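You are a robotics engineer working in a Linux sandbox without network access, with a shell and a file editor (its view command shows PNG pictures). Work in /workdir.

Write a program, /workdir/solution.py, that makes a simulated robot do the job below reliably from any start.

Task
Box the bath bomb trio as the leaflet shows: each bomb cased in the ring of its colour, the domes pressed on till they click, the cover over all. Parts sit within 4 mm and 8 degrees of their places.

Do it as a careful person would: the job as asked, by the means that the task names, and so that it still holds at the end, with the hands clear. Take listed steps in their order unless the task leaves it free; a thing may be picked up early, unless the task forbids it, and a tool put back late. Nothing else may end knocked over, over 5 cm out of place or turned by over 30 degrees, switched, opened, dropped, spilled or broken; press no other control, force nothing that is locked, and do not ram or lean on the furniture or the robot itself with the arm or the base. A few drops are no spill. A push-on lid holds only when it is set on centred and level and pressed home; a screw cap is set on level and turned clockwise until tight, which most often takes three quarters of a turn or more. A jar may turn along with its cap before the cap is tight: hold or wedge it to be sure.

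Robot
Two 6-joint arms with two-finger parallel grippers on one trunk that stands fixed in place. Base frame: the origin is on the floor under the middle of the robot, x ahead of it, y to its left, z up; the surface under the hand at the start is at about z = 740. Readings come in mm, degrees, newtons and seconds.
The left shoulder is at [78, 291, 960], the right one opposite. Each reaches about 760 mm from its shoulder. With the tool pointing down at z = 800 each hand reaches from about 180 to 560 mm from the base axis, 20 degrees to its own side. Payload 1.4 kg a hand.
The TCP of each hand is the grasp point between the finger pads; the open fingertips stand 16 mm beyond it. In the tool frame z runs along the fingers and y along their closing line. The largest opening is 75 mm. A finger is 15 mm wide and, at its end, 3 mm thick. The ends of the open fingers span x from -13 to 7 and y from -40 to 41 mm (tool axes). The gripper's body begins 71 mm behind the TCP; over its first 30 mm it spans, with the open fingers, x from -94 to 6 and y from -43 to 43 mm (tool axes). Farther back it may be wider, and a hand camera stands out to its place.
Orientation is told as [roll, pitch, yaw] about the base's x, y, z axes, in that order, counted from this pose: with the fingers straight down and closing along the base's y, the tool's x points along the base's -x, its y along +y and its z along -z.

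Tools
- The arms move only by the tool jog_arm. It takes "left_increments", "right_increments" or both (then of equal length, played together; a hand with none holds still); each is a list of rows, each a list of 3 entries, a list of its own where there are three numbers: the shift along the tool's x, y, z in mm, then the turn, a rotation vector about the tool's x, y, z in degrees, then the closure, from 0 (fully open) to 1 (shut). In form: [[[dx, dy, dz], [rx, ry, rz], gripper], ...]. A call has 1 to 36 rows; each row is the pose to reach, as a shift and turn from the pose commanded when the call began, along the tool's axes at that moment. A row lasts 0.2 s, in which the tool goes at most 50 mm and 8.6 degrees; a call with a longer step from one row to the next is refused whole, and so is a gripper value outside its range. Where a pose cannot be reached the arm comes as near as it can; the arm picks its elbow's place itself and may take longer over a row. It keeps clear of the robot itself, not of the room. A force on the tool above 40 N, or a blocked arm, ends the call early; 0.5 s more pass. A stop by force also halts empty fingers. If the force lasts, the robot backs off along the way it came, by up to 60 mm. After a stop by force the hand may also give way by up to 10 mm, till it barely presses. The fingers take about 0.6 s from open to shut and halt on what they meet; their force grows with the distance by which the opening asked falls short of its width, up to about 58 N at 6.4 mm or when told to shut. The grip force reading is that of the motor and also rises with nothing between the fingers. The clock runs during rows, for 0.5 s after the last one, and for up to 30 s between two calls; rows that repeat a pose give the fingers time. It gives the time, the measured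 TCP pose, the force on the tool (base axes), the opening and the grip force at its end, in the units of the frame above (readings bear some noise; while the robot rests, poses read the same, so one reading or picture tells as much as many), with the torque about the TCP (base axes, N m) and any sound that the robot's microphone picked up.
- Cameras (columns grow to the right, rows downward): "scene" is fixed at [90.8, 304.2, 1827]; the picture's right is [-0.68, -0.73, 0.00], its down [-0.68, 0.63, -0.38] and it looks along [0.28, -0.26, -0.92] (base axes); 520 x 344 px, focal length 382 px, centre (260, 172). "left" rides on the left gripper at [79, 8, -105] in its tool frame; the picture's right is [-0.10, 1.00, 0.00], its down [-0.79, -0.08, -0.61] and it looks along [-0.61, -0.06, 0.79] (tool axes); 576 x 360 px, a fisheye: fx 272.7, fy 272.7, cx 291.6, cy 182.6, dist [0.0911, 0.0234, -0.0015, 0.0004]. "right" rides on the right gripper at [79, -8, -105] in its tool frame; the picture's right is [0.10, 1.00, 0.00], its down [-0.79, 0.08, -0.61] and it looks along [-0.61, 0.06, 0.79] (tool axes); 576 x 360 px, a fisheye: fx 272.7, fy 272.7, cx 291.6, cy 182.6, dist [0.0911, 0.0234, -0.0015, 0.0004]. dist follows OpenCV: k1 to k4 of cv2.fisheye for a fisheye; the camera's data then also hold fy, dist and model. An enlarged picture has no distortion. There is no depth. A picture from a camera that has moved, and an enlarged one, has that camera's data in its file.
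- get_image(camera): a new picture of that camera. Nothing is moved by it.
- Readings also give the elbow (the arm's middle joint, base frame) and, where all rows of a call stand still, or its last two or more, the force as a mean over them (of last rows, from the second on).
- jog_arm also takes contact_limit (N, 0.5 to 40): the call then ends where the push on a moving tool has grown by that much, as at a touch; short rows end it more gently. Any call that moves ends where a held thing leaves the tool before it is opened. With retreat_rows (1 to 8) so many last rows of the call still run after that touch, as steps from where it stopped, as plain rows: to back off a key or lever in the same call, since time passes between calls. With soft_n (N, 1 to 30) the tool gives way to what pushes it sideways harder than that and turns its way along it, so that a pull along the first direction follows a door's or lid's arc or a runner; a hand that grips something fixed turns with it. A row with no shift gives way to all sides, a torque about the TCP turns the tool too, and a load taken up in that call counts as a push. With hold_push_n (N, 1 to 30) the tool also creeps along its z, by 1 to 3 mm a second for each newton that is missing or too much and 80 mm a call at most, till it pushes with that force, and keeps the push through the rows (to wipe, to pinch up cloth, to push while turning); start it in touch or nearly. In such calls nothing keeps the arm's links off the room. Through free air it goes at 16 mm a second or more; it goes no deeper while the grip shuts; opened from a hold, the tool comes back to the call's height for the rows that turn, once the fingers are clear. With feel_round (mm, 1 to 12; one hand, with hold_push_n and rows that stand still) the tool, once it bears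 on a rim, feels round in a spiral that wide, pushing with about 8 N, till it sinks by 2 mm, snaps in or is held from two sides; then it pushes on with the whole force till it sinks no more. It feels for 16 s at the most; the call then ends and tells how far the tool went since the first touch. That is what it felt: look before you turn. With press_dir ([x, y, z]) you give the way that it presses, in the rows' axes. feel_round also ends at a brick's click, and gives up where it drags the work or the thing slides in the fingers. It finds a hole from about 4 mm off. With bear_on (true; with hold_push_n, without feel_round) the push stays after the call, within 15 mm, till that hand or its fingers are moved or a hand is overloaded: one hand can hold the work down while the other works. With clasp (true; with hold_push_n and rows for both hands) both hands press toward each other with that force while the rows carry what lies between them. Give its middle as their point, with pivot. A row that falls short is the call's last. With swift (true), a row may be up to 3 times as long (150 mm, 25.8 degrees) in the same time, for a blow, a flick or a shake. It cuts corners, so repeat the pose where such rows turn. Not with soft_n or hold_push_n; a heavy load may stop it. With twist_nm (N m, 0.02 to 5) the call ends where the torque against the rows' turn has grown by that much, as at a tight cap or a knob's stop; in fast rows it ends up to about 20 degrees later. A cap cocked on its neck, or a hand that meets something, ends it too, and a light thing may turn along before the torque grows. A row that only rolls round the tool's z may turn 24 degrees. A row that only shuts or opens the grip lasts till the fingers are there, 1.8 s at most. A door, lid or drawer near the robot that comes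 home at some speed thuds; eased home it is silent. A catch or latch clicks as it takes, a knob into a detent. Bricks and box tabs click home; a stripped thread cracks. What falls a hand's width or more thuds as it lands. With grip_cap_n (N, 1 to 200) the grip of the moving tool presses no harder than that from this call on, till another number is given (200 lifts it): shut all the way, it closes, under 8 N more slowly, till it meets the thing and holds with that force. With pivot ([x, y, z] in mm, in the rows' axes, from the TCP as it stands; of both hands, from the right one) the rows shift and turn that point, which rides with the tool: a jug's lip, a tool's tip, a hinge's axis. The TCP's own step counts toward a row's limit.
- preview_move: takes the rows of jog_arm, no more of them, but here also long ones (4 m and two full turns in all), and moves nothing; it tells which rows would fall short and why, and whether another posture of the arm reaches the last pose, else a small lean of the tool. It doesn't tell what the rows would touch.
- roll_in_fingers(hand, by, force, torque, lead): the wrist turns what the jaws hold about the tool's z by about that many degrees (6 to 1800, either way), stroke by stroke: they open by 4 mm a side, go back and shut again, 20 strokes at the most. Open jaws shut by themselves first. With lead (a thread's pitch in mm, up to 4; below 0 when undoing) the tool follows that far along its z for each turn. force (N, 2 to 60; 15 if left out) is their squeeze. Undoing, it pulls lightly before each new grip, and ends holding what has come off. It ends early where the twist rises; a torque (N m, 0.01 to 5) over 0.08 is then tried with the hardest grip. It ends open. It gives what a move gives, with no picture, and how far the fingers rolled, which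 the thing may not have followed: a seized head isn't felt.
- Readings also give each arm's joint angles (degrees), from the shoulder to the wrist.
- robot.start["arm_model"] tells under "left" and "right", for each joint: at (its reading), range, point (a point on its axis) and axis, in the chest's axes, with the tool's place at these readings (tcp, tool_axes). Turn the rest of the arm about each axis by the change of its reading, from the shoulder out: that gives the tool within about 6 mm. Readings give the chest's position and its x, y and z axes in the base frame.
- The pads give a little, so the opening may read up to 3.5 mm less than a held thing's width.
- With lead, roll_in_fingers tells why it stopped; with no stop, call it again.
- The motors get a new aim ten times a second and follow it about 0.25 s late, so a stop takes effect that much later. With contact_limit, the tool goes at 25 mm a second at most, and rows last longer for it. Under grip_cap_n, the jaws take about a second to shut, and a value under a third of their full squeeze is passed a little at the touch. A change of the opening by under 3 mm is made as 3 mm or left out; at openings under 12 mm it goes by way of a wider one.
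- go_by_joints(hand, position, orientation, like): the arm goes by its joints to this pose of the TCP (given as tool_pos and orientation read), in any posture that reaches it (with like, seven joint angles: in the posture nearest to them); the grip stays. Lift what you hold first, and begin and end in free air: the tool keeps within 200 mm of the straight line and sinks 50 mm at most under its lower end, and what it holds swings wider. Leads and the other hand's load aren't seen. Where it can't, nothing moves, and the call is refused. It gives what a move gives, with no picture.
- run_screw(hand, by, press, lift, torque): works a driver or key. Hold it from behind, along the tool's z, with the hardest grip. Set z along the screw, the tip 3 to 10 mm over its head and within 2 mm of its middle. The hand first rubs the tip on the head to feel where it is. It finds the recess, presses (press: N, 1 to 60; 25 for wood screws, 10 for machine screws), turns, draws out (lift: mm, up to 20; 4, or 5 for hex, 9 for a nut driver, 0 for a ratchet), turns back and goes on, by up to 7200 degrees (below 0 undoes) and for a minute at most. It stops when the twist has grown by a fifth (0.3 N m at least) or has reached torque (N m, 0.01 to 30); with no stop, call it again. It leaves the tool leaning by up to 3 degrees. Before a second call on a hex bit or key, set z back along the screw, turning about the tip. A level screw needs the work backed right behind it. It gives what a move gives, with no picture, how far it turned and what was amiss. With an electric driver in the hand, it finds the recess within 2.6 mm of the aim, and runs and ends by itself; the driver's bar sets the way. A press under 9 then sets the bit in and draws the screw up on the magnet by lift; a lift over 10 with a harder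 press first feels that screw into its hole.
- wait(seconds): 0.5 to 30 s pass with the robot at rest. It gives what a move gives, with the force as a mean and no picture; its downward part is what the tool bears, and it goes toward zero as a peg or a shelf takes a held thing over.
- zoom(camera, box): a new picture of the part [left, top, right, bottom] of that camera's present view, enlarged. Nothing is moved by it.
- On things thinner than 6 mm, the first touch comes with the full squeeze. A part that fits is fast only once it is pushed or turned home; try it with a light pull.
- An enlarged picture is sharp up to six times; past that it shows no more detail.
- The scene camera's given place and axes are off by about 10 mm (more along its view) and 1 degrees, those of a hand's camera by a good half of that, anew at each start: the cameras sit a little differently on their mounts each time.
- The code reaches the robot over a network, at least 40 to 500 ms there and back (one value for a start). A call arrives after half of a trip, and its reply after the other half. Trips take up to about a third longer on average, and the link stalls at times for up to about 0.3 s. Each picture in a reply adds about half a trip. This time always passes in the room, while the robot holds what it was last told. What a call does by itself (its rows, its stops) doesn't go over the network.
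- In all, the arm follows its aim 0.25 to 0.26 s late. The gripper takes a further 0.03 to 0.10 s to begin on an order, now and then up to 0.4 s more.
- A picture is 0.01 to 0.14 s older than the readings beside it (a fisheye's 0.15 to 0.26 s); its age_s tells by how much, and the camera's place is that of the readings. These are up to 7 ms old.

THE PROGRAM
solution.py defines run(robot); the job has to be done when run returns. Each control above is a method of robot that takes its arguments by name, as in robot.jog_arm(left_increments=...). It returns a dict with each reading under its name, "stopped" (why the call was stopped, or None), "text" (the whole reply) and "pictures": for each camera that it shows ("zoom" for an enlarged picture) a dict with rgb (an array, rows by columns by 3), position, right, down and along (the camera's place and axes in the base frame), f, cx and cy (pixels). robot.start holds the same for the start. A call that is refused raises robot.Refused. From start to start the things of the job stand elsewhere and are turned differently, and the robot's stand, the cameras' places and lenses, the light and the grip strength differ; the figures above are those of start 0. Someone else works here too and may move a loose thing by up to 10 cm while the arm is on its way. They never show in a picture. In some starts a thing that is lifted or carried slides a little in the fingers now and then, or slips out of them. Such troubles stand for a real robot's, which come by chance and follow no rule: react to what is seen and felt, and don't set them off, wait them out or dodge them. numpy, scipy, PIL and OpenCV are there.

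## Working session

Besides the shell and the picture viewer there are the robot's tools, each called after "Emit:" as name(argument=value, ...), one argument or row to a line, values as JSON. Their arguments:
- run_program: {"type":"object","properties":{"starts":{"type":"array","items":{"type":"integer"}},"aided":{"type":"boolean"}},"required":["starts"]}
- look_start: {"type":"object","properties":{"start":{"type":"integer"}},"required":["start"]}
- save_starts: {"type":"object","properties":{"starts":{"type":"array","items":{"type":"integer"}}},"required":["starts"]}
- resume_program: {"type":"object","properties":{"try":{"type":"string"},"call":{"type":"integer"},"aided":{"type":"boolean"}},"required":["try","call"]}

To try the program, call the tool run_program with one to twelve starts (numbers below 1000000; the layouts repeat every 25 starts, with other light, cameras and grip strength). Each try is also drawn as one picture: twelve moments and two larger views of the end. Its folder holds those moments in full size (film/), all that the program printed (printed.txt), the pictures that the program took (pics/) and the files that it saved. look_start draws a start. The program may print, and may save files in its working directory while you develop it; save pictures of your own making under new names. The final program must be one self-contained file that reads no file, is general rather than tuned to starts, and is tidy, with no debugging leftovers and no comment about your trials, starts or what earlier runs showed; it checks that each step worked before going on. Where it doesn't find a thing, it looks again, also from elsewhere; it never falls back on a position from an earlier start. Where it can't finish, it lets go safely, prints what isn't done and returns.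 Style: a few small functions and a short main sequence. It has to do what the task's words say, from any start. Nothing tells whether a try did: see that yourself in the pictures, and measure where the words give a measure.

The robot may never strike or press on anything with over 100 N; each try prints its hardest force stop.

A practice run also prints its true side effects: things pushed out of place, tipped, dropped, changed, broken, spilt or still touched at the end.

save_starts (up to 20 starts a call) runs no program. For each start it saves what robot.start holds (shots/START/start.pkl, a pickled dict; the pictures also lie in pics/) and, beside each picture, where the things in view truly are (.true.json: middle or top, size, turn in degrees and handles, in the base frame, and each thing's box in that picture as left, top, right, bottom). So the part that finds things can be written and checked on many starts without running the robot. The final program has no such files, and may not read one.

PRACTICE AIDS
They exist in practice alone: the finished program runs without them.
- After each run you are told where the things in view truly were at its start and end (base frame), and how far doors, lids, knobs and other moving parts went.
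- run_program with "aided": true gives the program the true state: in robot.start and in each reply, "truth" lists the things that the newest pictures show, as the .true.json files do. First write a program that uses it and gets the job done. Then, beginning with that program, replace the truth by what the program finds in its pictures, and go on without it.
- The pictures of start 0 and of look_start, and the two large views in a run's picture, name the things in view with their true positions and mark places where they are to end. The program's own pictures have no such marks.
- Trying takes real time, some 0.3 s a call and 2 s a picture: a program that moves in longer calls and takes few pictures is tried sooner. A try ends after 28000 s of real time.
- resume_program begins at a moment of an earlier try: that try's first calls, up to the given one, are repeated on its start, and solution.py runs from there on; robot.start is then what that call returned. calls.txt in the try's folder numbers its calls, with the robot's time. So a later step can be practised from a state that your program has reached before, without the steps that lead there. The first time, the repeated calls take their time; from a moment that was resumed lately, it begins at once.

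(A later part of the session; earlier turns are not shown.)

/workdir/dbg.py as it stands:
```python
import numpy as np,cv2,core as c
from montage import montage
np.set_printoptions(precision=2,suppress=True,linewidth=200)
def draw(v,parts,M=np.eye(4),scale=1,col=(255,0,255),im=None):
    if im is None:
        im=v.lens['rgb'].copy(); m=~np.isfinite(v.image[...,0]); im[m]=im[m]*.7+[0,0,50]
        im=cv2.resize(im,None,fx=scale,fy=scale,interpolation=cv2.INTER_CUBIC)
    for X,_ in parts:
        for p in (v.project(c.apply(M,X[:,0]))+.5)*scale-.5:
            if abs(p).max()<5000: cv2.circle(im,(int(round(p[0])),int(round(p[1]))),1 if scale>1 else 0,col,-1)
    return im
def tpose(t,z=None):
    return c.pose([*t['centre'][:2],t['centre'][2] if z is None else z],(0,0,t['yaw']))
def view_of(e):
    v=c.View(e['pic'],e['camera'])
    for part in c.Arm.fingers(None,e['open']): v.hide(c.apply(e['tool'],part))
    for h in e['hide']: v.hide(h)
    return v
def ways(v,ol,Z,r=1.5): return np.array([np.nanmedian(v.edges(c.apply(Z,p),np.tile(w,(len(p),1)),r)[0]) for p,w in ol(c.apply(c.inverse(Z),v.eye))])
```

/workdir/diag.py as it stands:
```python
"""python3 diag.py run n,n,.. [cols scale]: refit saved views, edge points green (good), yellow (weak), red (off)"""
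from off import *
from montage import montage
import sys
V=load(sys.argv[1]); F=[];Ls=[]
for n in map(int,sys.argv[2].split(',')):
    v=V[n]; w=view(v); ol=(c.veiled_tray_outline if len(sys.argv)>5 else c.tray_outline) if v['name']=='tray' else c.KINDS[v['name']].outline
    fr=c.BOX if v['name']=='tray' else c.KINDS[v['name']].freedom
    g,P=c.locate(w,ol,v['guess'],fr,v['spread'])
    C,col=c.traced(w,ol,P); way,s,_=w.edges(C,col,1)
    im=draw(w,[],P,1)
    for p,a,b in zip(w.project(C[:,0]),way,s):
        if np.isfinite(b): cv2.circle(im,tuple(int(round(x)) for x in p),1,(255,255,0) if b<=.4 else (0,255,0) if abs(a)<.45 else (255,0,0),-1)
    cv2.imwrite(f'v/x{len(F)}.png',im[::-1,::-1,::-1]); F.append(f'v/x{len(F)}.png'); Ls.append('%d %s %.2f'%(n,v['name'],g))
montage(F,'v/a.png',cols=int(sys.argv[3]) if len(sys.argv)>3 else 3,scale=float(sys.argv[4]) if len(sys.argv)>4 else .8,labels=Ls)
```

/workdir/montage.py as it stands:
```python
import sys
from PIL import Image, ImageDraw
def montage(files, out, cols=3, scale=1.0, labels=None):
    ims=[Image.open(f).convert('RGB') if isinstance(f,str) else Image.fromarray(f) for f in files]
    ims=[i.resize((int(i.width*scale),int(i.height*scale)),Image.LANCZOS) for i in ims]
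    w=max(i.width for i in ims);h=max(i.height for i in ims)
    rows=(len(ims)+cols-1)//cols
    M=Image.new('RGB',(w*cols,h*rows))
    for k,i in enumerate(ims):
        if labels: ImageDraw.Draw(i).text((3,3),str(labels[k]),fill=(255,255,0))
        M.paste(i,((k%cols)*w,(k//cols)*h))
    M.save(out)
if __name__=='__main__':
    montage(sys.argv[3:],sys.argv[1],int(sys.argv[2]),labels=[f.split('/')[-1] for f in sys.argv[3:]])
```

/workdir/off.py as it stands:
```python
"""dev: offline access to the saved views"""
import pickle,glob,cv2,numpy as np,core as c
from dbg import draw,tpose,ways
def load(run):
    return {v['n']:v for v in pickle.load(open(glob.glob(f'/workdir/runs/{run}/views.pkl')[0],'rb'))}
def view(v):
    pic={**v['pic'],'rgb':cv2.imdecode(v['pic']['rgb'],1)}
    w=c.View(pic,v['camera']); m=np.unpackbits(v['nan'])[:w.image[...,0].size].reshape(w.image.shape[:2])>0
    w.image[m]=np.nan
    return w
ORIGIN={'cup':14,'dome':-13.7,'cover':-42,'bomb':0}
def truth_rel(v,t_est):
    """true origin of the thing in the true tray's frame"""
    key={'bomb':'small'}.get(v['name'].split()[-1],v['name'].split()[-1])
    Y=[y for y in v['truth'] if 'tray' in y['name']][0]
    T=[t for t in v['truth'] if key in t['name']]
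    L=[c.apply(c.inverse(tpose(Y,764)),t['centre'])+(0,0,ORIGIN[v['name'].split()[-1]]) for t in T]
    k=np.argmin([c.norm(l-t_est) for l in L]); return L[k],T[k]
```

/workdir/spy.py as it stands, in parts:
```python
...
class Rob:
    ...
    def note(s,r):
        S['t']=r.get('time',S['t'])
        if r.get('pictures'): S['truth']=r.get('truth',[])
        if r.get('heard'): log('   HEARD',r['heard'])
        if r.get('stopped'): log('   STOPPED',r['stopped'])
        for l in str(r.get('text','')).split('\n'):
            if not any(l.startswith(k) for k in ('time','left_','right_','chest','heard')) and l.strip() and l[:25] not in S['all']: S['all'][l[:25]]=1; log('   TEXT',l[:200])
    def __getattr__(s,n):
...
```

```bash
cd /workdir && awk '/BOX dome green/{f=1} f' runs/029_start12/log.txt | grep -v "iden_\|settle" | cut -c1-170 | head -80
```

```text
 710 BOX dome green call 515 cpu 42 drag [[[0.1, -0.0], [-0.0, 0.0], [-0.0, -0.1]], [[0.1, 0.0], [0.4, 0.0], [-0.2, 0.0]]]
 710  PLAN r r406 lean25 swing0 c0.7 w57 -> r r555 lean25 swing30 c2.5 w57 
 724    TEXT 2.21 times; it has an f, cx and cy of its own
 724    191 meas_dome 0.83 (465.1 -346.0 747.2|-0.1 0.0) d(1.6 2.5 -2.4)  T(464, -340, 762) t0
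 726    TEXT 3.16 times; it has an f, cx and cy of its own
 726    192 meas_dome 0.91 (464.3 -345.5 747.5|0.2 0.0) d(-0.9 0.4 0.3)  T(464, -340, 762) t0
 732    193 meas_dome 0.80 (464.2 -345.1 747.0|0.4 -0.0) d(-0.2 0.4 -0.5)  T(464, -340, 762) t0
 738    TEXT 2.96 times; it has an f, cx and cy of its own
 738    194 meas_dome 0.87 (467.6 -346.1 775.6|-0.7 0.1) d(2.5 -0.9 -1.6) op55.2 T(465, -341, 792) t0
 748    TEXT 2.64 times; it has an f, cx and cy of its own
 748    195 read_tray 0.95 (548.8 31.6 764.5|0.0 -0.1|-89.8) d(0.3 -0.0 0.5)  T(550, 39, 755) t0 y-90
 748    TEXT 5.33 times; it has an f, cx and cy of its own
 748   cup at [68.7  0.4]
 748    TEXT 3.03 times; it has an f, cx and cy of its own
 748    196 meas_dome 0.77 (550.4 -35.6 831.3|-1.6 0.1) d(-1.1 -0.5 1.0) op55.0 T(550, -29, 848) t1 rel(68.0 0.0)
 748    197 read_tray 1.00 (548.8 31.7 764.3|0.0 -0.1|-89.8) d(0.2 -0.1 0.3)  T(550, 39, 755) t0 y-90
 752    TEXT 2.98 times; it has an f, cx and cy of its own
 752    198 meas_dome 0.87 (546.6 -38.9 793.5|2.1 0.3) d(-2.3 0.5 1.2) op58.1 T(549, -31, 808) t1 rel(70.0 -1.0)
 752    TEXT 2.55 times; it has an f, cx and cy of its own
 752    199 read_tray 1.00 (548.6 32.2 764.3|0.0 0.0|-89.8) d(-0.3 -0.3 0.3)  T(550, 39, 755) t0 y-90
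 754    200 meas_dome 0.78 (548.0 -37.5 780.0|0.4 -0.4) d(0.1 0.1 0.2) op58.1 T(549, -29, 795) t0 rel(68.0 -1.0)
 754    201 read_tray 1.00 (549.1 31.7 764.5|0.0 -0.1|-89.8) d(0.2 0.2 0.5)  T(550, 39, 755) t0 y-90
 761    202 meas_dome 0.84 (550.9 -35.8 782.3|-0.2 -0.3) d(0.2 -0.1 -0.4) op58.1 T(552, -28, 797) t1 rel(67.0 2.0)
 761    TEXT 2.46 times; it has an f, cx and cy of its own
 761    203 read_tray 1.00 (549.0 31.4 764.2|-0.0 -0.0|-89.8) d(0.4 0.1 0.2)  T(550, 39, 755) t0 y-90
 772    204 meas_dome 0.79 (550.6 -36.4 785.7|-0.4 -0.1) d(-0.1 -0.1 -0.1) op58.1 T(551, -28, 801) t1 rel(67.0 1.0)
 772    TEXT 2.50 times; it has an f, cx and cy of its own
 772    205 read_tray 1.00 (549.3 31.1 764.0|0.1 -0.0|-89.8) d(0.8 0.4 -0.0)  T(550, 39, 755) t0 y-90
 782    206 meas_dome 0.77 (550.8 -36.9 785.8|-0.5 0.2) d(0.0 -0.0 -0.0) op58.1 T(552, -29, 801) t1 rel(68.0 2.0)
 782    207 read_tray 1.00 (549.0 31.6 764.0|0.1 -0.0|-89.8) d(0.3 0.1 -0.0)  T(550, 39, 755) t0 y-90
 785   over [ 1.   0.7  6.1 -0. ]
 787   sunk [-2.2 -0.8 -4.1 -0. ] True
 787   ENTER dome True
 787   release at (69.6 -1.6 11.8|-0.5 0.5)
 792    208 meas_dome 0.75 (547.6 -37.1 775.5|0.6 0.2) d(0.7 0.3 -0.3)  T(549, -30, 791) t0 rel(69.0 -1.0)
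 792    TEXT 2.51 times; it has an f, cx and cy of its own
 792    209 read_tray 1.00 (548.6 31.9 764.1|0.0 -0.1|-89.8) d(0.0 -0.3 0.1)  T(550, 39, 755) t0 y-90
 792  SEAT dome (0.9 -1.2 0.5|-0.2 0.6) True
 794    210 meas_dome 0.73 (547.7 -35.7 774.8|0.5 0.1) d(1.1 0.9 -0.6)  T(549, -30, 791) t0 rel(69.0 -1.0)
 808   over [ 1.9  0.7  5.7 -0.2]
 814   sunk [ 1.5  0.5  2.8 -0.1] False
 814   press from [ 1.5  0.5  2.8 -0.1]
 816      f 6 off [-0.2 -0.4  0.5] F [0.9 0.3 9. ] dq [0.1 0.2 0.1 0.2 0.4 0. ]
 817      f 12 off [-2.  -1.2 -1.3] F [ 1.2  0.4 15.6] dq [ 0.1  0.2  0.4  0.3  0.6 -0. ]
 818      f 17 off [-4.7 -1.3 -3.5] F [-1.6 -0.9 19.4] dq [ 0.1  0.2  0.7  0.5  0.7 -0.1]
 820    HEARD snap
 820    STOPPED stopped in row 3 (right hand): the arm was blocked (hand on something outside); the commanded pose is now the measured one
 820    TEXT stops so far: 1
 820    TEXT stopped in row 3 (right hand): the arm was blocked (hand on something outside); the commanded pose is now the measured one
 820  TROUBLE stopped in row 3 (right hand): the arm was blocked (hand on something outside); the commanded pose is now the measured one
 840    TEXT 2.06 times; it has an f, cx and cy of its own
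 840    211 read_tray 0.04 (513.0 56.4 783.4|4.0 0.1|-88.8) d(15.6 1.0 19.4)  T(550, 39, 755) t0 y-90
 845    TEXT 3.19 times; it has an f, cx and cy of its own
 845    212 read_tray 0.99 (546.6 31.9 763.9|-0.1 -0.5|-89.9) d(-3.2 -3.8 8.6)  T(550, 39, 755) t0 y-90
 845 BOX dome green call 604 cpu 47 drag [[[0.1, -0.0], [-0.0, 0.0], [-0.0, -0.1]], [[0.3, 0.1], [0.2, -0.1], [-0.5, -0.2]]]
 861    TEXT 2.09 times; it has an f, cx and cy of its own
 861    213 meas_dome 0.67 (548.6 -36.0 773.2|0.8 0.3) d(-0.0 -1.0 -1.6)  T(550, -29, 790) t0 rel(68.0 0.0)
 861    214 meas_dome 0.74 (548.5 -36.2 773.3|0.9 0.4) d(-0.2 0.0 0.1)  T(550, -29, 790) t0 rel(68.0 0.0)
 861    TEXT 3.09 times; it has an f, cx and cy of its own
 861    215 read_tray 1.00 (548.6 32.1 763.5|0.5 0.0|-89.6) d(-0.3 -0.2 -0.5)  T(550, 39, 755) t0 y-90
 861  SEAT dome (0.3 -0.7 -1.2|-0.4 0.4) True
 866    TEXT 2.14 times; it has an f, cx and cy of its own
 866    216 meas_dome 0.71 (548.3 -35.9 774.0|0.5 0.1) d(0.4 0.4 0.2)  T(550, -29, 790) t0 rel(68.0 0.0)
 876   over [ 0.6 -0.3  3.6  0. ]
 882   sunk [ 0.4 -0.5  2.4 -0.1] False
 882   press from [ 0.4 -0.5  2.4 -0.1]
 884      f 6 off [-1.4 -1.6  0.6] F [1.5 0.5 9.4] dq [ 0.   0.3 -0.1  0.4  0.4 -0.1]
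 885      f 12 off [-3.3 -2.3 -1.2] F [ 2.1 -0.5 15.5] dq [-0.   0.3  0.1  0.6  0.5 -0.1]
 886      f 17 off [-6.2 -2.  -3.9] F [ 0.4  0.3 20.9] dq [ 0.1  0.3  0.6  0.7  0.6 -0.1]
 888      f 21 off [-7.3 -2.4 -6.1] F [-6.4 -0.  23. ] dq [ 0.   0.5  0.5  0.8  0.6 -0.2]
 889      f 21 off [ 0.7 -0.5  2.9] F [-5.2  0.7  0.1] dq [ 0.   0.2 -0.4  0.2 -0.  -0.1]
 889   PRESSED False [ 0.8 -0.1  2.9  0. ]
 893    TEXT 3.02 times; it has an f, cx and cy of its own
 893    217 meas_dome 0.80 (548.6 -35.4 773.9|0.5 0.2) d(0.6 0.1 -0.1)  T(550, -29, 790) t0 rel(68.0 0.0)
 893    TEXT 2.69 times; it has an f, cx and cy of its own
 893    218 read_tray 1.00 (548.7 33.0 763.9|0.0 -0.1|-89.7) d(-1.1 -0.2 -0.1)  T(550, 39, 755) t0 y-90
 893  SEAT dome (0.4 -0.4 -0.8|-0.3 0.5) True
 893  TROUBLE the dome isn't home
 911    219 read_tray 0.99 (549.4 30.5 764.0|-0.1 -0.3|-89.8) d(1.5 1.4 -0.0)  T(550, 39, 755) t0 y-90
 911 BOX dome green call 641 cpu 49 drag [[[0.1, -0.0], [-0.0, 0.0], [-0.0, -0.1]], [[0.3, 0.1], [0.3, -0.1], [-0.5, -0.2]]]
```

```bash
cd /workdir && sed -i "s/and l.strip() and l\[:25\]/and l.strip() and 'times; it' not in l and l[:25]/" spy.py; sed -i '/times; it has/d' runs/029_*/log.txt; grep -h "TEXT" runs/029_*/log.txt | cut -c6-220 | sort | uniq -c | head -20; for f in runs/02[389]_*/log.txt; do echo $f; grep -A1 -B1 "HEARD snap" $f | grep -v "HEARD\|^--" | cut -c1-110 ; done | head -90
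```

```text
      4    TEXT left joints allow a turn about the tool's z of: [100.0, -150.0]
      1    TEXT right hand out of reach, approached as far as the arm can: row 2 (row 2: the arm would meet the robot's body; short by 12.0 mm and 0.0 degrees)
      1    TEXT right joints allow a turn about the tool's z of: [110.0, -130.0]
      1    TEXT right joints allow a turn about the tool's z of: [150.0, -100.0]
      2    TEXT right joints allow a turn about the tool's z of: [160.0, -80.0]
      2    TEXT stopped in row 3 (left hand): the arm was blocked (hand on something outside); the commanded pose is now the measured one
      1    TEXT stopped in row 3 (right hand): the arm was blocked (hand on something outside); the commanded pose is now the measured one
      2    TEXT stops so far: 1
      2    TEXT stops so far: 2
      4    TEXT taken
runs/023_start0/log.txt
 560      f 12 off [-1.8  1.3 -1.3] F [ 0.5 -0.7 15.4] dq [ 0.2  0.3  0.1  0.2  0.1 -0. ]
 561      f 17 off [-2.7  1.7 -3.1] F [ 1.2 -0.5 19.5] dq [ 0.2  0.5  0.3  0.1  0.  -0.1]
 640      f 12 off [-2.2  1.2 -1. ] F [-1.9  0.7 14.7] dq [ 0.1  0.3  0.1  0.2 -0.  -0.1]
 641      f 17 off [-2.7  1.7 -2.4] F [-1.2  0.4 20.2] dq [ 0.2  0.5  0.1  0.2 -0.1 -0.1]
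 728      f 12 off [-1.5 -0.4 -0.7] F [-1.8 -0.6 15.4] dq [ 0.1  0.3  0.   0.2 -0.   0. ]
 729      f 17 off [-2.2  0.1 -2. ] F [-0.1  0.2 19.2] dq [ 0.2  0.5  0.1  0.2 -0.   0. ]
runs/023_start12/log.txt
 712      f 12 off [-1.5 -0.4 -3.9] F [-4.3  0.2 14.8] dq [ 0.   0.7 -0.2  0.2 -0.1 -0.1]
 713      f 17 off [-2.6  0.5 -7.1] F [ 4.8  0.4 19.7] dq [-0.   0.8  0.2 -0.1  0.1 -0. ]
 855      f 12 off [-2.   0.7 -4.5] F [ 0.3  0.3 14.2] dq [-0.   0.3  0.6 -0.3  0.2 -0. ]
 857      f 17 off [-4.5  1.3 -8.4] F [ 4.6 -0.5 20.1] dq [ 0.   0.4  1.3 -0.5  0.4  0.1]
1058      f 12 off [-2.6 -0.9 -2. ] F [-9.  -0.4 14.5] dq [ 0.   0.3  0.2  0.5  0.5 -0.1]
1059      f 17 off [-3.8 -0.7 -4. ] F [-5.5  1.  19.3] dq [ 0.1  0.5  0.2  0.6  0.5 -0.1]
runs/023_start20/log.txt
runs/023_start21/log.txt
 574      f 17 off [-3.1 -2.1 -3. ] F [ 1.1  0.6 18.8] dq [ 0.1  0.6  0.2  0.  -0.4  0.1]
 575      f 21 off [-4.7 -2.5 -4.3] F [ 0.4 -1.2 20.6] dq [ 0.1  0.7  0.4  0.  -0.5  0.1]
runs/023_start22/log.txt
runs/023_start5/log.txt
 933      f 12 off [-2.2 -0.2 -2. ] F [-3.3  0.7 15.1] dq [ 0.2 -0.2  1.  -0.1  0.4  0. ]
 935      f 17 off [-4.8 -1.3 -4.7] F [ 1.   0.7 20.1] dq [ 0.1 -0.2  1.6 -0.1  0.5 -0.1]
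runs/028_start0/log.txt
 636      f 12 off [-2.2  1.4 -2.2] F [ 0.   0.2 14. ] dq [ 0.   0.3  0.3  0.  -0.  -0.1]
 637      f 17 off [-2.8  1.1 -3.7] F [ 1.8  1.  19.7] dq [-0.   0.4  0.5 -0.2 -0.1 -0. ]
 725      f 12 off [-2.3  0.3 -0.8] F [ 1.4 -0.5 14.4] dq [-0.   0.3  0.2  0.2 -0.  -0. ]
 727      f 17 off [-3.1  0.8 -2.6] F [-1.5 -0.3 18.7] dq [ 0.1  0.5  0.1  0.2  0.1 -0. ]
 819      f 12 off [-1.7 -0.2 -0.5] F [ 1.1 -0.4 12.8] dq [ 0.   0.3  0.2  0.  -0.  -0.1]
 820      f 17 off [-2.2 -0.3 -2. ] F [-0.2  0.5 18.8] dq [-0.   0.5  0.3 -0.1 -0.1 -0.1]
runs/028_start12/log.txt
 568      f 12 off [-1.9  0.7 -3.6] F [ 2.3  0.7 14.7] dq [0.1 0.5 0.1 0.  0.4 0.1]
 570      f 17 off [-3.9  1.  -6.9] F [ 3.8 -0.4 20.1] dq [ 0.1  0.6  0.6 -0.1  0.5  0.1]
 687      f 12 off [-1.6  1.  -3.9] F [ 0.2 -0.2 15.5] dq [ 0.   0.6 -0.   0.4  0.3 -0. ]
 689      f 17 off [-3.5  1.1 -6.4] F [-1.3 -1.  18.8] dq [ 0.   0.8  0.2  0.5  0.4 -0. ]
 800      f 12 off [-3.7 -0.9 -1.4] F [-0.7  0.5 14.3] dq [ 0.   0.2  0.5  0.3  0.5 -0.1]
 802      f 17 off [-5.  -1.1 -3.7] F [-3.5  0.2 20.7] dq [ 0.   0.5  0.3  0.6  0.6 -0.1]
runs/028_start20/log.txt
runs/028_start21/log.txt
 637      f 17 off [-2.  -1.9 -3.5] F [-1.6  0.  19.6] dq [ 0.   0.6  0.2 -0.2 -0.1  0.1]
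 638      f 21 off [-1.6 -2.1 -4.3] F [-0.6  0.3 22.6] dq [ 0.1  0.7  0.3 -0.4 -0.   0.1]
 746      f 17 off [-3.9 -3.4 -3.4] F [-0.5 -0.7 19.7] dq [ 0.1  0.5  0.4  0.  -0.4  0.1]
 747      f 21 off [-5.  -4.1 -4.8] F [-0.4 -0.6 22. ] dq [ 0.2  0.7  0.5  0.1 -0.5  0.1]
 857      f 17 off [-2.6 -0.  -3.6] F [ 0.3  0.6 18.3] dq [-0.   0.7  0.1  0.1 -0.2 -0. ]
 858      f 21 off [-3.1 -0.2 -5.1] F [-1.8  0.2 22.3] dq [ 0.   0.9  0.2  0.  -0.1  0. ]
runs/028_start22/log.txt
 865      f 12 off [-2.2  0.9 -5.6] F [ 6.6 -1.5 16.5] dq [ 0.2  0.9 -0.4  0.4  0.3 -0. ]
 866      f 17 off [-4.7  1.1 -9.6] F [ 4.3  0.1 19.4] dq [ 0.2  0.8  0.6 -0.1  0.3 -0.1]
 967      f 6 off [-1.9  0.3 -2.4] F [4.2 0.  9.4] dq [ 0.1  0.4 -0.  -0.   0.1 -0.1]
 968      f 12 off [-2.2 -0.3 -5.6] F [ 7.4 -1.2 16.6] dq [ 0.2  0.7  0.2 -0.3  0.5  0.1]
1082      f 12 off [-0.9 -1.2 -5.5] F [ 8.9 -0.1 16.4] dq [ 0.1  0.6  0.2 -0.2  0.2 -0. ]
1084      f 17 off [-1.3 -0.6 -7.5] F [-3.3  0.4 17.5] dq [ 0.2  0.8  0.3 -0.4  0.2 -0. ]
runs/028_start5/log.txt
 911      f 12 off [-2.8  1.2 -1.8] F [ 0.3 -0.4 15.8] dq [ 0.2 -0.1  0.9 -0.2  0.4 -0.1]
 912      f 17 off [-5.1 -0.2 -4.3] F [-1.9  0.5 22. ] dq [ 0.1  0.1  0.9  0.1  0.6 -0.1]
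1004      f 17 off [-4.9 -1.9 -4. ] F [-1.3 -0.2 20.6] dq [-0.1  0.2  0.7  0.3  0.5 -0.1]
1005      f 21 off [-6.6 -1.8 -6.5] F [-2.3  0.7 23.1] dq [-0.   0.4  0.7  0.5  0.6 -0.1]
1113      f 12 off [-3.1 -1.2 -2.5] F [ 4.2 -0.7 15.9] dq [0.  0.2 0.4 0.2 0.6 0. ]
1114      f 17 off [-4.8 -1.7 -4.6] F [ 2.5  0.4 19.6] dq [-0.   0.2  0.8  0.   0.6  0. ]
runs/029_start12/log.txt
 597      f 12 off [-1.   1.4 -4.4] F [ 5.1 -0.5 16.1] dq [ 0.   0.5  0.2 -0.   0.2  0. ]
 599      f 17 off [-2.4  1.7 -7.2] F [ 2.8  0.6 19.9] dq [ 0.1  0.7  0.4 -0.1  0.4 -0. ]
 704      f 17 off [-4.2  1.2 -6.1] F [-3.3  0.1 18.4] dq [0.1 0.7 0.3 0.3 0.4 0. ]
 705      f 21 off [-4.7  1.  -8.7] F [-4.3 -0.7 21.2] dq [0.1 1.  0.3 0.2 0.4 0. ]
 818      f 17 off [-4.7 -1.3 -3.5] F [-1.6 -0.9 19.4] dq [ 0.1  0.2  0.7  0.5  0.7 -0.1]
 820    STOPPED stopped in row 3 (right hand): the arm was blocked (hand on something outside); the commanded 
runs/029_start18/log.txt
runs/029_start20/log.txt
 755      f 12 off [-0.5  0.1 -1.8] F [-1.1 -0.8 13.6] dq [-0.1  0.4  0.1  0.1 -0.  -0. ]
 756      f 17 off [-1.5 -0.4 -4.4] F [ 3.8 -0.4 20. ] dq [ 0.   0.6  0.5 -0.2  0.1 -0. ]
 872      f 12 off [-0.2 -1.7 -1.9] F [ 3.3 -0.6 15.9] dq [ 0.1  0.5 -0.   0.2  0.1 -0.1]
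 873      f 17 off [-2.3 -1.7 -4.5] F [-3.6  0.3 18.6] dq [ 0.1  0.8 -0.1  0.6  0.2 -0. ]
runs/029_start24/log.txt
 929      f 12 off [-1.3  0.5 -1.7] F [ 2.9  0.1 15.8] dq [ 0.   0.4  0.1  0.2  0.1 -0.1]
 930      f 17 off [-1.7  0.5 -3.3] F [ 0.9  0.  19.7] dq [ 0.1  0.6  0.1  0.2  0.2 -0. ]
1133      f 17 off [-2.8 -0.9 -3.5] F [-2.   0.4 19. ] dq [ 0.2  0.6  0.3  0.7  0.1 -0.1]
1134      f 21 off [-3.1 -0.6 -5.1] F [-5.5  0.6 22.4] dq [ 0.2  0.8  0.1  0.8  0.  -0.1]
1253      f 12 off [-1.  -0.8 -2.2] F [ 6.7  0.1 16.9] dq [ 0.2  0.   1.3 -0.2  0.  -0.1]
1255    STOPPED stopped in row 3 (left hand): the arm was blocked (hand on something outside); the commanded p
```

```bash
cd /workdir && awk '/BOX dome green/{f=1} f' runs/029_start24/log.txt | grep -v "iden_\|settle\|meas_\|read_" | cut -c1-170 | head -50
```

```text
1140 BOX dome green call 706 cpu 69 drag [[[0.6, 0.1], [0.1, -0.1], [0.0, -0.1]], [[-0.0, -0.2], [-0.4, -0.3], [0.2, 0.1]]]
1140  PLAN r r466 lean30 swing0 c1.6 w57 -> r r599 lean30 swing-15 c2.7 w57 
1191   cup at [67.2  0.6]
1202   over [ 1.2  0.5  5.4 -0.1]
1209   sunk [-0.4 -1.3 -2.7 -0.2] True
1209   ENTER dome True
1209   release at (66.9 -0.1 13.3|0.6 0.1)
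1213      MOVE r to [33. 69. 31. 50. 95. 13.] by [-0.  -0.7 -7.7  8.4 -0.  -0. ] off [-0.  -0.9 -1.6  0.2 -0.1 -0. ] [ 6.  4. 18.]
1214  SEAT dome (0.1 0.7 -0.1|-0.0 0.4) True
1243   over [ 1.7 -0.9  3.9 -0.1]
1249   sunk [ 2.6 -0.1  3.2  0.1] False
1249   press from [ 2.6 -0.1  3.2  0.1]
1252      f 6 off [0.7 0.6 0.4] F [-1.3  0.7  8.3] dq [ 0.1  0.3  0.2  0.4  0.1 -0. ]
1253      f 12 off [-1.  -0.8 -2.2] F [ 6.7  0.1 16.9] dq [ 0.2  0.   1.3 -0.2  0.  -0.1]
1255    HEARD snap
1255    STOPPED stopped in row 3 (left hand): the arm was blocked (hand on something outside); the commanded pose is now the measured one
1255    TEXT stops so far: 1
1255    TEXT stopped in row 3 (left hand): the arm was blocked (hand on something outside); the commanded pose is now the measured one
1255  TROUBLE stopped in row 3 (left hand): the arm was blocked (hand on something outside); the commanded pose is now the measured one
1322 BOX dome green call 802 cpu 77 drag [[[0.6, 0.1], [0.1, -0.1], [-0.0, -0.1]], [[0.1, 0.1], [-0.3, -0.4], [0.2, 0.1]]]
1339  SEAT dome (-0.4 0.3 -0.9|0.2 -0.7) True
1368   over [0.3 0.7 5.6 0. ]
1375   sunk [-1.1  0.7  2.9  0. ] False
1375   press from [-1.1  0.7  2.9  0. ]
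1377      f 6 off [-1.4  2.  -1. ] F [ 7.3 -0.1 11.3] dq [ 0.   0.5 -0.   0.  -0.2  0. ]
1378      f 12 off [-3.1  2.5 -3.7] F [ 1.  -0.1 15.1] dq [ 0.   0.5  0.5 -0.1 -0.4 -0. ]
1380      f 17 off [-4.4  3.6 -6. ] F [-4.2 -0.2 18.8] dq [ 0.1  0.8  0.3  0.2 -0.5 -0.1]
1381      f 17 off [0.2 1.  4.4] F [-13.    0.2  -1.3] dq [-0.  -0.3  0.4 -0.4  0.  -0. ]
1381   PRESSED False [-0.3  0.9  4.4  0.1]
1384      MOVE r to [32. 64. 36. 46. 95. 14.] by [-0.  -0.3 -6.3  6.6 -0.  -0. ] off [-0.  -0.5 -0.8  0.   0.   0. ] [ 3.  2. 10.]
1385  SEAT dome (0.6 0.8 -1.0|-0.2 0.3) True
1385  TROUBLE the dome isn't home
1430 BOX dome green call 852 cpu 82 drag [[[0.6, 0.1], [0.1, -0.1], [-0.0, -0.1]], [[0.1, 0.1], [-0.2, -0.4], [0.2, 0.1]]]
1438  SEAT dome (0.5 0.7 -1.0|0.2 0.4) True
1467   over [ 1.6 -0.2  5.9 -0.1]
1473   sunk [ 2.9 -1.2  3.8 -0. ] False
1473   press from [ 2.9 -1.2  3.8 -0. ]
1476      f 6 off [0.3 0.2 1. ] F [-4.9 -0.5  6.9] dq [ 0.1  0.3  0.2  0.6  0.1 -0. ]
1477      f 12 off [-1.7  0.5 -1.1] F [-3.3 -0.4 13.5] dq [ 0.   0.4  0.3  0.9  0.  -0. ]
1479    STOPPED stopped in row 3 (left hand): the arm was blocked (hand on something outside); the commanded pose is now the measured one
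1479    TEXT stops so far: 2
1479  TROUBLE stopped in row 3 (left hand): the arm was blocked (hand on something outside); the commanded pose is now the measured one
1565 END cpu 90
```

```bash
cd /workdir && awk '/BOX dome green/{f=1} f' runs/029_start20/log.txt | grep -v "iden_\|settle" | cut -c1-170 | head -40; echo; sed -n '/PLAN/,/BOX cup purple/p' runs/029_start20/log.txt | grep -v "iden_" | cut -c1-190 | head -60
```

```text
 879 BOX dome green call 533 cpu 46 drag [[[0.4, 0.1], [-0.2, 0.2], [0.1, 0.3]], [[0.0, 0.0], [-0.1, -0.0], [0.1, 0.2]]]
 879  PLAN r r348 lean20 swing0 c0.2 w57 -> r r335 lean20 swing45 c0.8 w57 
 891    174 meas_dome 0.58 (201.6 -578.5 738.3|1.5 2.4) d(-36.5 -8.3 1.1)  T(201, -573, 756) t0
 894    175 meas_dome 0.72 (202.1 -577.2 738.6|2.6 0.7) d(-1.0 1.1 0.4)  T(201, -573, 756) t0
 903    176 meas_dome 0.76 (201.6 -576.5 739.4|2.6 1.2) d(-0.8 -0.2 0.8)  T(201, -573, 756) t0
 909    177 meas_dome 0.63 (200.5 -575.5 770.1|4.0 1.7) d(0.1 -0.6 0.1) op55.2 T(200, -571, 786) t0
 921    178 read_tray 0.80 (372.4 -117.9 762.5|-0.0 -0.0|-87.5) d(1.6 0.8 -1.5)  T(380, -116, 755) t0 y-89
 921   cup at [69.5  0.2]
 921    179 meas_dome 0.44 (372.8 -182.0 822.2|1.6 -0.5) d(2.6 0.9 -2.5) op55.2 T(379, -183, 841) t2 rel(67.0 -2.2)
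 921  TROUBLE the dome isn't seen where it should be
 937      MOVE r to [-64.  21. 138.  -0.  91.  -4.] by [ 0.1  6.2  1.3 -7.9  0.1  0.3] off [ 0.1 -1.3 -0.5  2.9  0.3  0. ] [-2.  3.  6.]
 937   release at (448.7 -192.3 -22.8|-0.2 3.4)
 962    180 read_tray 0.99 (370.1 -119.1 763.9|0.8 0.2|-86.9) d(-0.8 2.2 -0.1)  T(380, -116, 755) t0 y-89
 962 BOX dome green call 572 cpu 49 drag [[[0.4, 0.1], [-0.2, 0.2], [0.1, 0.3]], [[0.0, 0.0], [-0.3, 0.1], [0.1, 0.2]]]
 962  PLAN r r306 lean15 swing30 c0.7 w57 -> r r335 lean15 swing60 c1.2 w57 
 972    181 meas_dome 0.59 (198.1 -576.4 738.6|2.0 1.8) d(0.8 -3.2 -2.7)  T(198, -571, 756) t0
 975    182 meas_dome 0.64 (197.8 -575.3 739.1|2.2 1.1) d(-0.8 0.7 0.5)  T(198, -571, 756) t0
 980      MOVE r to [-64.  23. 133.  10.  85. -31.] by [-0.2  4.3  0.5 -4.6 -0.2 -0.4] off [ 0.1 -0.9 -0.3  2.  -0.  -0. ] [-1.  3.  5.]
 980    183 meas_dome 0.71 (197.9 -574.4 739.7|2.2 1.1) d(-0.4 0.8 0.7)  T(198, -571, 756) t0
 993    184 meas_dome 0.67 (198.0 -574.3 739.5|2.3 0.7) d(0.0 0.1 -0.2)  T(198, -571, 756) t0
1006    185 meas_dome 0.68 (198.4 -574.3 739.3|2.4 0.8) d(0.3 0.2 -0.2)  T(198, -571, 756) t0
1024    186 meas_dome 0.52 (197.4 -572.2 770.2|2.2 1.7) d(-3.7 0.3 1.0) op53.4 T(197, -568, 786) t1
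1036    187 read_tray 0.67 (372.5 -116.0 763.5|-0.0 -0.2|-87.2) d(-0.4 1.1 -0.5)  T(380, -116, 755) t0 y-89
1036   cup at [69.3  0. ]
1036    188 meas_dome 0.42 (375.1 -186.6 820.2|-1.4 -2.7) d(-2.0 0.0 -0.9) op52.0 T(382, -183, 833) t3 rel(67.0 0.8)
1036  TROUBLE the dome isn't seen where it should be
1052      MOVE r to [-64.  24. 130.  13.  84. -31.] by [ 0.   5.   1.  -5.8  0.2  0.2] off [-0.2 -1.5 -0.2  2.  -0.2  0.1] [-1.  1.  8.]
1052   release at (448.3 -194.3 -21.1|-0.3 2.4)
1072    189 read_tray 0.99 (370.1 -117.2 765.4|0.6 0.0|-87.0) d(-0.7 2.1 1.4)  T(380, -116, 755) t0 y-89
1072 BOX dome green call 629 cpu 52 drag [[[0.4, 0.1], [-0.2, 0.2], [0.1, 0.3]], [[0.0, 0.6], [0.6, 0.1], [0.3, 0.2]]]
1072  PLAN r r305 lean10 swing30 c0.6 w57 -> r r335 lean10 swing75 c2.1 w57 
1083    190 meas_dome 0.58 (199.0 -575.2 738.9|2.2 2.1) d(2.8 -0.9 -3.9)  T(199, -570, 756) t0
1086    191 meas_dome 0.68 (198.7 -574.0 739.6|2.1 1.2) d(-0.9 0.8 0.7)  T(199, -570, 756) t0
1097    192 meas_dome 0.70 (198.9 -573.2 739.4|2.2 1.0) d(-0.2 0.8 -0.2)  T(199, -570, 756) t0
1110    193 meas_dome 0.70 (198.6 -573.4 739.6|2.1 0.9) d(-0.1 -0.3 0.1)  T(199, -570, 756) t0
1124    194 meas_dome 0.69 (198.9 -573.1 739.6|2.2 1.0) d(0.1 0.4 0.0)  T(199, -570, 756) t0
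1142    195 meas_dome 0.50 (198.8 -571.7 771.5|2.9 1.0) d(-1.9 0.2 2.4) op52.9 T(200, -569, 786) t0
1155    196 read_tray 0.73 (373.3 -115.8 763.7|-0.3 -0.5|-87.2) d(-0.5 1.8 -0.3)  T(380, -116, 755) t0 y-89
1155   cup at [69.3  0.1]
1155    197 meas_dome 0.44 (375.9 -185.2 822.4|-3.0 -0.2) d(-1.5 -0.4 0.6) op52.9 T(382, -182, 836) t1 rel(66.0 0.8)

 150  PLAN r r314 lean5 swing0 c6.9 w52 -> r r398 lean5 swing0 c0.7 w52 
 161     39 meas_cup 0.97 (205.6 -39.7 772.9|0.7 -0.6) d(-16.3 2.3 4.2)  T(220, -18, 760) t0
 162    TEXT right hand out of reach, approached as far as the arm can: row 2 (row 2: the arm would meet the robot's body; short by 12.0 mm and 0.0 degrees)
 162      MOVE r to [ 61.  27. 113.  34.  90.   1.] by [ 0.5  1.9  6.2 -7.2 -0.1  0.4] off [-0.3 -1.7 -4.7  5.6 -0.1 -0.3] [ 6. 10. 27.]
 162  TROUBLE the right arm fell short
 176     40 read_tray 1.00 (371.7 -113.7 764.6|0.2 0.1|-87.6) d(-0.4 -2.3 0.6)  T(376, -105, 755) t0 y-90
 176 BOX cup orange call 104 cpu 19 drag [[[0.0, 0.0], [0.0, 0.0], [0.0, 0.0]], [[0.0, 0.0], [0.0, 0.0], [0.0, 0.0]]]
 176  PLAN l r369 lean35 swing-74 c9.8 w52 -> l r368 lean35 swing-15 c2.9 w52 RELAY (370.0 100.0 774.0|0.0 0.0|-47.8)
 193     41 meas_cup 0.88 (214.5 -35.9 773.6|-0.1 0.2) d(-9.3 2.5 0.8)  T(220, -18, 760) t0
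 196     42 meas_cup 0.67 (215.9 -35.3 773.1|-0.4 0.2) d(-1.5 0.4 -0.5)  T(220, -18, 760) t0
 200      settle [-1.3 -1.5 -0.1] 0.1 step [ 0.   -0.39  0.4   0.  ] got [-0.11 -0.44  0.3   0.16] e0.1
 203     43 meas_cup 0.62 (215.5 -35.2 773.0|-0.2 0.2) d(0.3 -0.3 -0.1)  T(220, -18, 760) t0
 206      settle [-0.5  1.2  0.4] 0.1 step [ 0.   -0.05 -0.44  0.  ] got [-0.04 -0.12 -0.2   0.12] e0.1
 206     44 meas_cup 0.62 (215.1 -35.2 772.9|-0.2 0.2) d(0.3 -0.3 -0.1)  T(220, -18, 760) t0
 212     45 meas_cup 0.80 (216.7 -38.2 803.8|-0.3 0.4) d(1.1 -0.3 -0.4) op50.4 T(222, -21, 791) t0
 226   release at (-214.7 10.8 10.4|-0.3 -0.6)
 232  PLAN l r371 lean15 swing15 c0.4 w52 -> l r465 lean15 swing15 c0.2 w52 
 237     46 meas_cup 0.77 (370.3 97.8 775.0|-0.1 -0.4) d(-2.1 -1.5 0.6)  T(381, 109, 760) t0
 240     47 meas_cup 0.86 (370.6 98.9 774.6|-0.1 -0.2) d(-0.0 1.1 -0.4)  T(381, 109, 760) t0
 244      settle [-1.4 -1.5 -1.2] 0.0 step [-0.19 -0.22  0.46  0.  ] got [-0.02 -0.4   0.41  0.02] e-0.0
 247     48 meas_cup 0.86 (370.7 98.7 774.1|-0.1 -0.2) d(0.2 -0.1 -0.5)  T(381, 109, 760) t0
 250      settle [-1.1 -0.8  0. ] -0.1 step [ 0.   -0.26  0.25  0.  ] got [ 0.01 -0.28  0.37 -0.02] e-0.1
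 250     49 meas_cup 0.83 (370.3 97.9 774.4|-0.1 -0.2) d(-0.1 -0.9 0.2)  T(381, 109, 760) t0
 257     50 meas_cup 0.74 (371.0 97.8 805.6|-0.3 -0.1) d(0.3 -0.0 -0.3) op49.9 T(381, 108, 791) t0
 264     51 meas_cup 0.69 (368.1 -48.3 829.0|0.4 -0.3) d(0.1 -0.0 -0.1) op49.9 T(374, -36, 815) t1 rel(-69.0 -2.0)
 264     52 read_tray 1.00 (372.2 -116.5 763.9|-0.3 -0.0|-87.4) d(0.2 0.8 -0.1)  T(376, -105, 755) t0 y-90
 268     53 meas_cup 0.71 (368.0 -48.3 798.8|-0.1 -0.1) d(-0.1 0.0 0.1) op49.9 T(376, -37, 785) t0 rel(-68.0 0.0)
 268     54 read_tray 1.00 (371.0 -116.2 763.7|-0.4 -0.0|-87.5) d(-0.2 -0.4 -0.3)  T(376, -105, 755) t0 y-90
 271     55 meas_cup 0.78 (366.5 -46.8 784.4|0.1 -0.2) d(0.0 0.0 -0.0) op49.9 T(374, -35, 771) t0 rel(-70.0 -2.0)
 271     56 read_tray 0.98 (371.5 -116.6 763.6|-0.1 0.1|-87.5) d(0.3 -0.0 -0.4)  T(376, -105, 755) t0 y-90
 275      settle [-3.8 -0.3 -0.8] -0.0 step [ 0.   -0.88  0.03  0.  ] got [-0.09 -0.94  0.   -0.01] e0.1
 275     57 meas_cup 0.78 (369.3 -49.1 785.2|-0.5 0.4) d(-0.0 -0.0 0.0) op49.9 T(376, -38, 771) t1 rel(-67.0 0.0)
 275     58 read_tray 1.00 (371.7 -116.2 764.1|-0.1 0.1|-87.4) d(-0.2 0.2 0.1)  T(376, -105, 755) t0 y-90
 275   over [ 0.7 -0.9  2.3 -0. ]
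 279   sunk [-0.9  0.5 -2.4 -0. ] True
 279   ENTER cup True
 279   release at (-68.7 -0.8 16.5|0.1 0.1)
 284     59 meas_cup 0.79 (367.1 -48.3 780.3|0.1 -0.1) d(-0.2 -0.7 -0.2)  T(375, -36, 766) t0 rel(-69.0 -1.0)
 284     60 read_tray 1.00 (370.9 -117.0 764.0|-0.1 0.0|-87.5) d(0.6 -0.6 -0.0)  T(376, -105, 755) t0 y-90
 284  SEAT cup (-0.8 -0.8 0.4|0.2 0.2) True
 284 BOX cup purple call 167 cpu 25 drag [[[0.1, 0.0], [-0.1, 0.0], [0.1, 0.0]], [[0.0, 0.0], [0.0, 0.0], [0.0, 0.0]]]
 284  PLAN l r424 lean15 swing0 c0.0 w52 -> l r519 lean15 swing0 c0.0 w52 
 289     61 meas_cup 0.75 (463.1 168.4 775.7|-0.2 -0.6) d(-0.8 -3.3 2.0)  T(475, 172, 760) t0
 291     62 meas_cup 0.77 (462.9 167.1 775.5|-0.1 -0.4) d(0.2 -1.3 -0.2)  T(475, 172, 760) t0
 296      settle [-3.3  0.8 -2.1] -0.2 step [-0.27 -0.55 -0.3   0.  ] got [-0.02 -0.38 -0.24 -0.05] e-0.2
 298     63 meas_cup 0.77 (462.7 167.1 775.3|-0.1 -0.4) d(-0.2 -0.1 -0.2)  T(475, 172, 760) t0
 304     64 meas_cup 0.90 (463.2 167.4 807.5|-0.1 -0.6) d(-0.6 0.2 0.2) op49.7 T(476, 172, 792) t0
 314     65 meas_cup 0.55 (370.9 -116.2 827.9|2.2 0.1) d(0.9 -0.7 -1.3) op49.7 T(376, -105, 815) t0 rel(0.0 0.0)
 314     66 read_tray 0.95 (371.0 -115.2 764.2|-0.0 -0.0|-87.4) d(-1.2 -0.4 0.2)  T(376, -105, 755) t0 y-90
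 317     67 meas_cup 0.59 (371.2 -116.9 800.1|-0.1 0.6) d(0.5 -0.2 -0.3) op49.7 T(377, -104, 788) t2 rel(-1.0 1.0)
 317     68 read_tray 1.00 (371.0 -116.3 763.7|-0.0 0.1|-87.5) d(-0.1 -0.5 -0.3)  T(376, -105, 755) t0 y-90
 320     69 meas_cup 0.75 (370.0 -112.4 787.8|-1.9 -1.0) d(-1.8 0.8 1.9) op49.7 T(376, -102, 773) t2 rel(-3.0 0.0)
 320     70 read_tray 1.00 (371.3 -115.9 764.0|-0.0 -0.1|-87.3) d(-0.5 -0.1 -0.0)  T(376, -105, 755) t0 y-90
 324      settle [-5.3  1.   0. ] 0.0 step [ 0.   -1.22 -0.4   0.  ] got [ 0.04 -0.87 -0.43  0.02] e-0.1
 326      settle [-1.1 -0.4  0.2] -0.2 step [ 0.   -0.26  0.11  0.  ] got [-0.05 -0.95  0.07  0.02] e0.1
 328      settle [ 2.6 -0.2  0.6] -0.1 step [0.   0.6  0.09 0.  ] got [-0.07  0.66 -0.09 -0.04] e0.1
 330      settle [-0.7 -0.2  0.4] -0.2 step [ 0.   -0.16  0.05  0.  ] got [ 0.06 -0.04  0.02  0.07] e-0.1
 330     71 meas_cup 0.73 (372.6 -117.5 788.7|-2.4 0.4) d(0.0 -0.0 0.0) op49.7 T(378, -107, 774) t3 rel(2.0 2.0)
 330     72 read_tray 1.00 (371.5 -116.2 764.1|0.1 0.1|-87.4) d(-0.1 0.1 0.1)  T(376, -105, 755) t0 y-90
 330   over [ 1.  -1.3  5.6 -0.1]
```

```bash
cd /workdir && python3 diag.py 029_start20 174,176,177,179,186,188,65,69 4 0.7; grep "meas_dome" runs/029_start20/log.txt | awk '{print $4}' | tr '\n' ' '
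```

```text
0.68 0.77 0.71 0.70 0.80 0.82 0.84 0.78 0.79 0.64 0.59 0.55 0.70 0.78 0.80 0.65 0.47 0.72 0.76 0.66 0.75 0.67 0.73 0.58 0.72 0.76 0.63 0.44 0.59 0.64 0.71 0.67 0.68 0.52 0.42 0.58 0.68 0.70 0.70 0.69 0.50 0.44 
```

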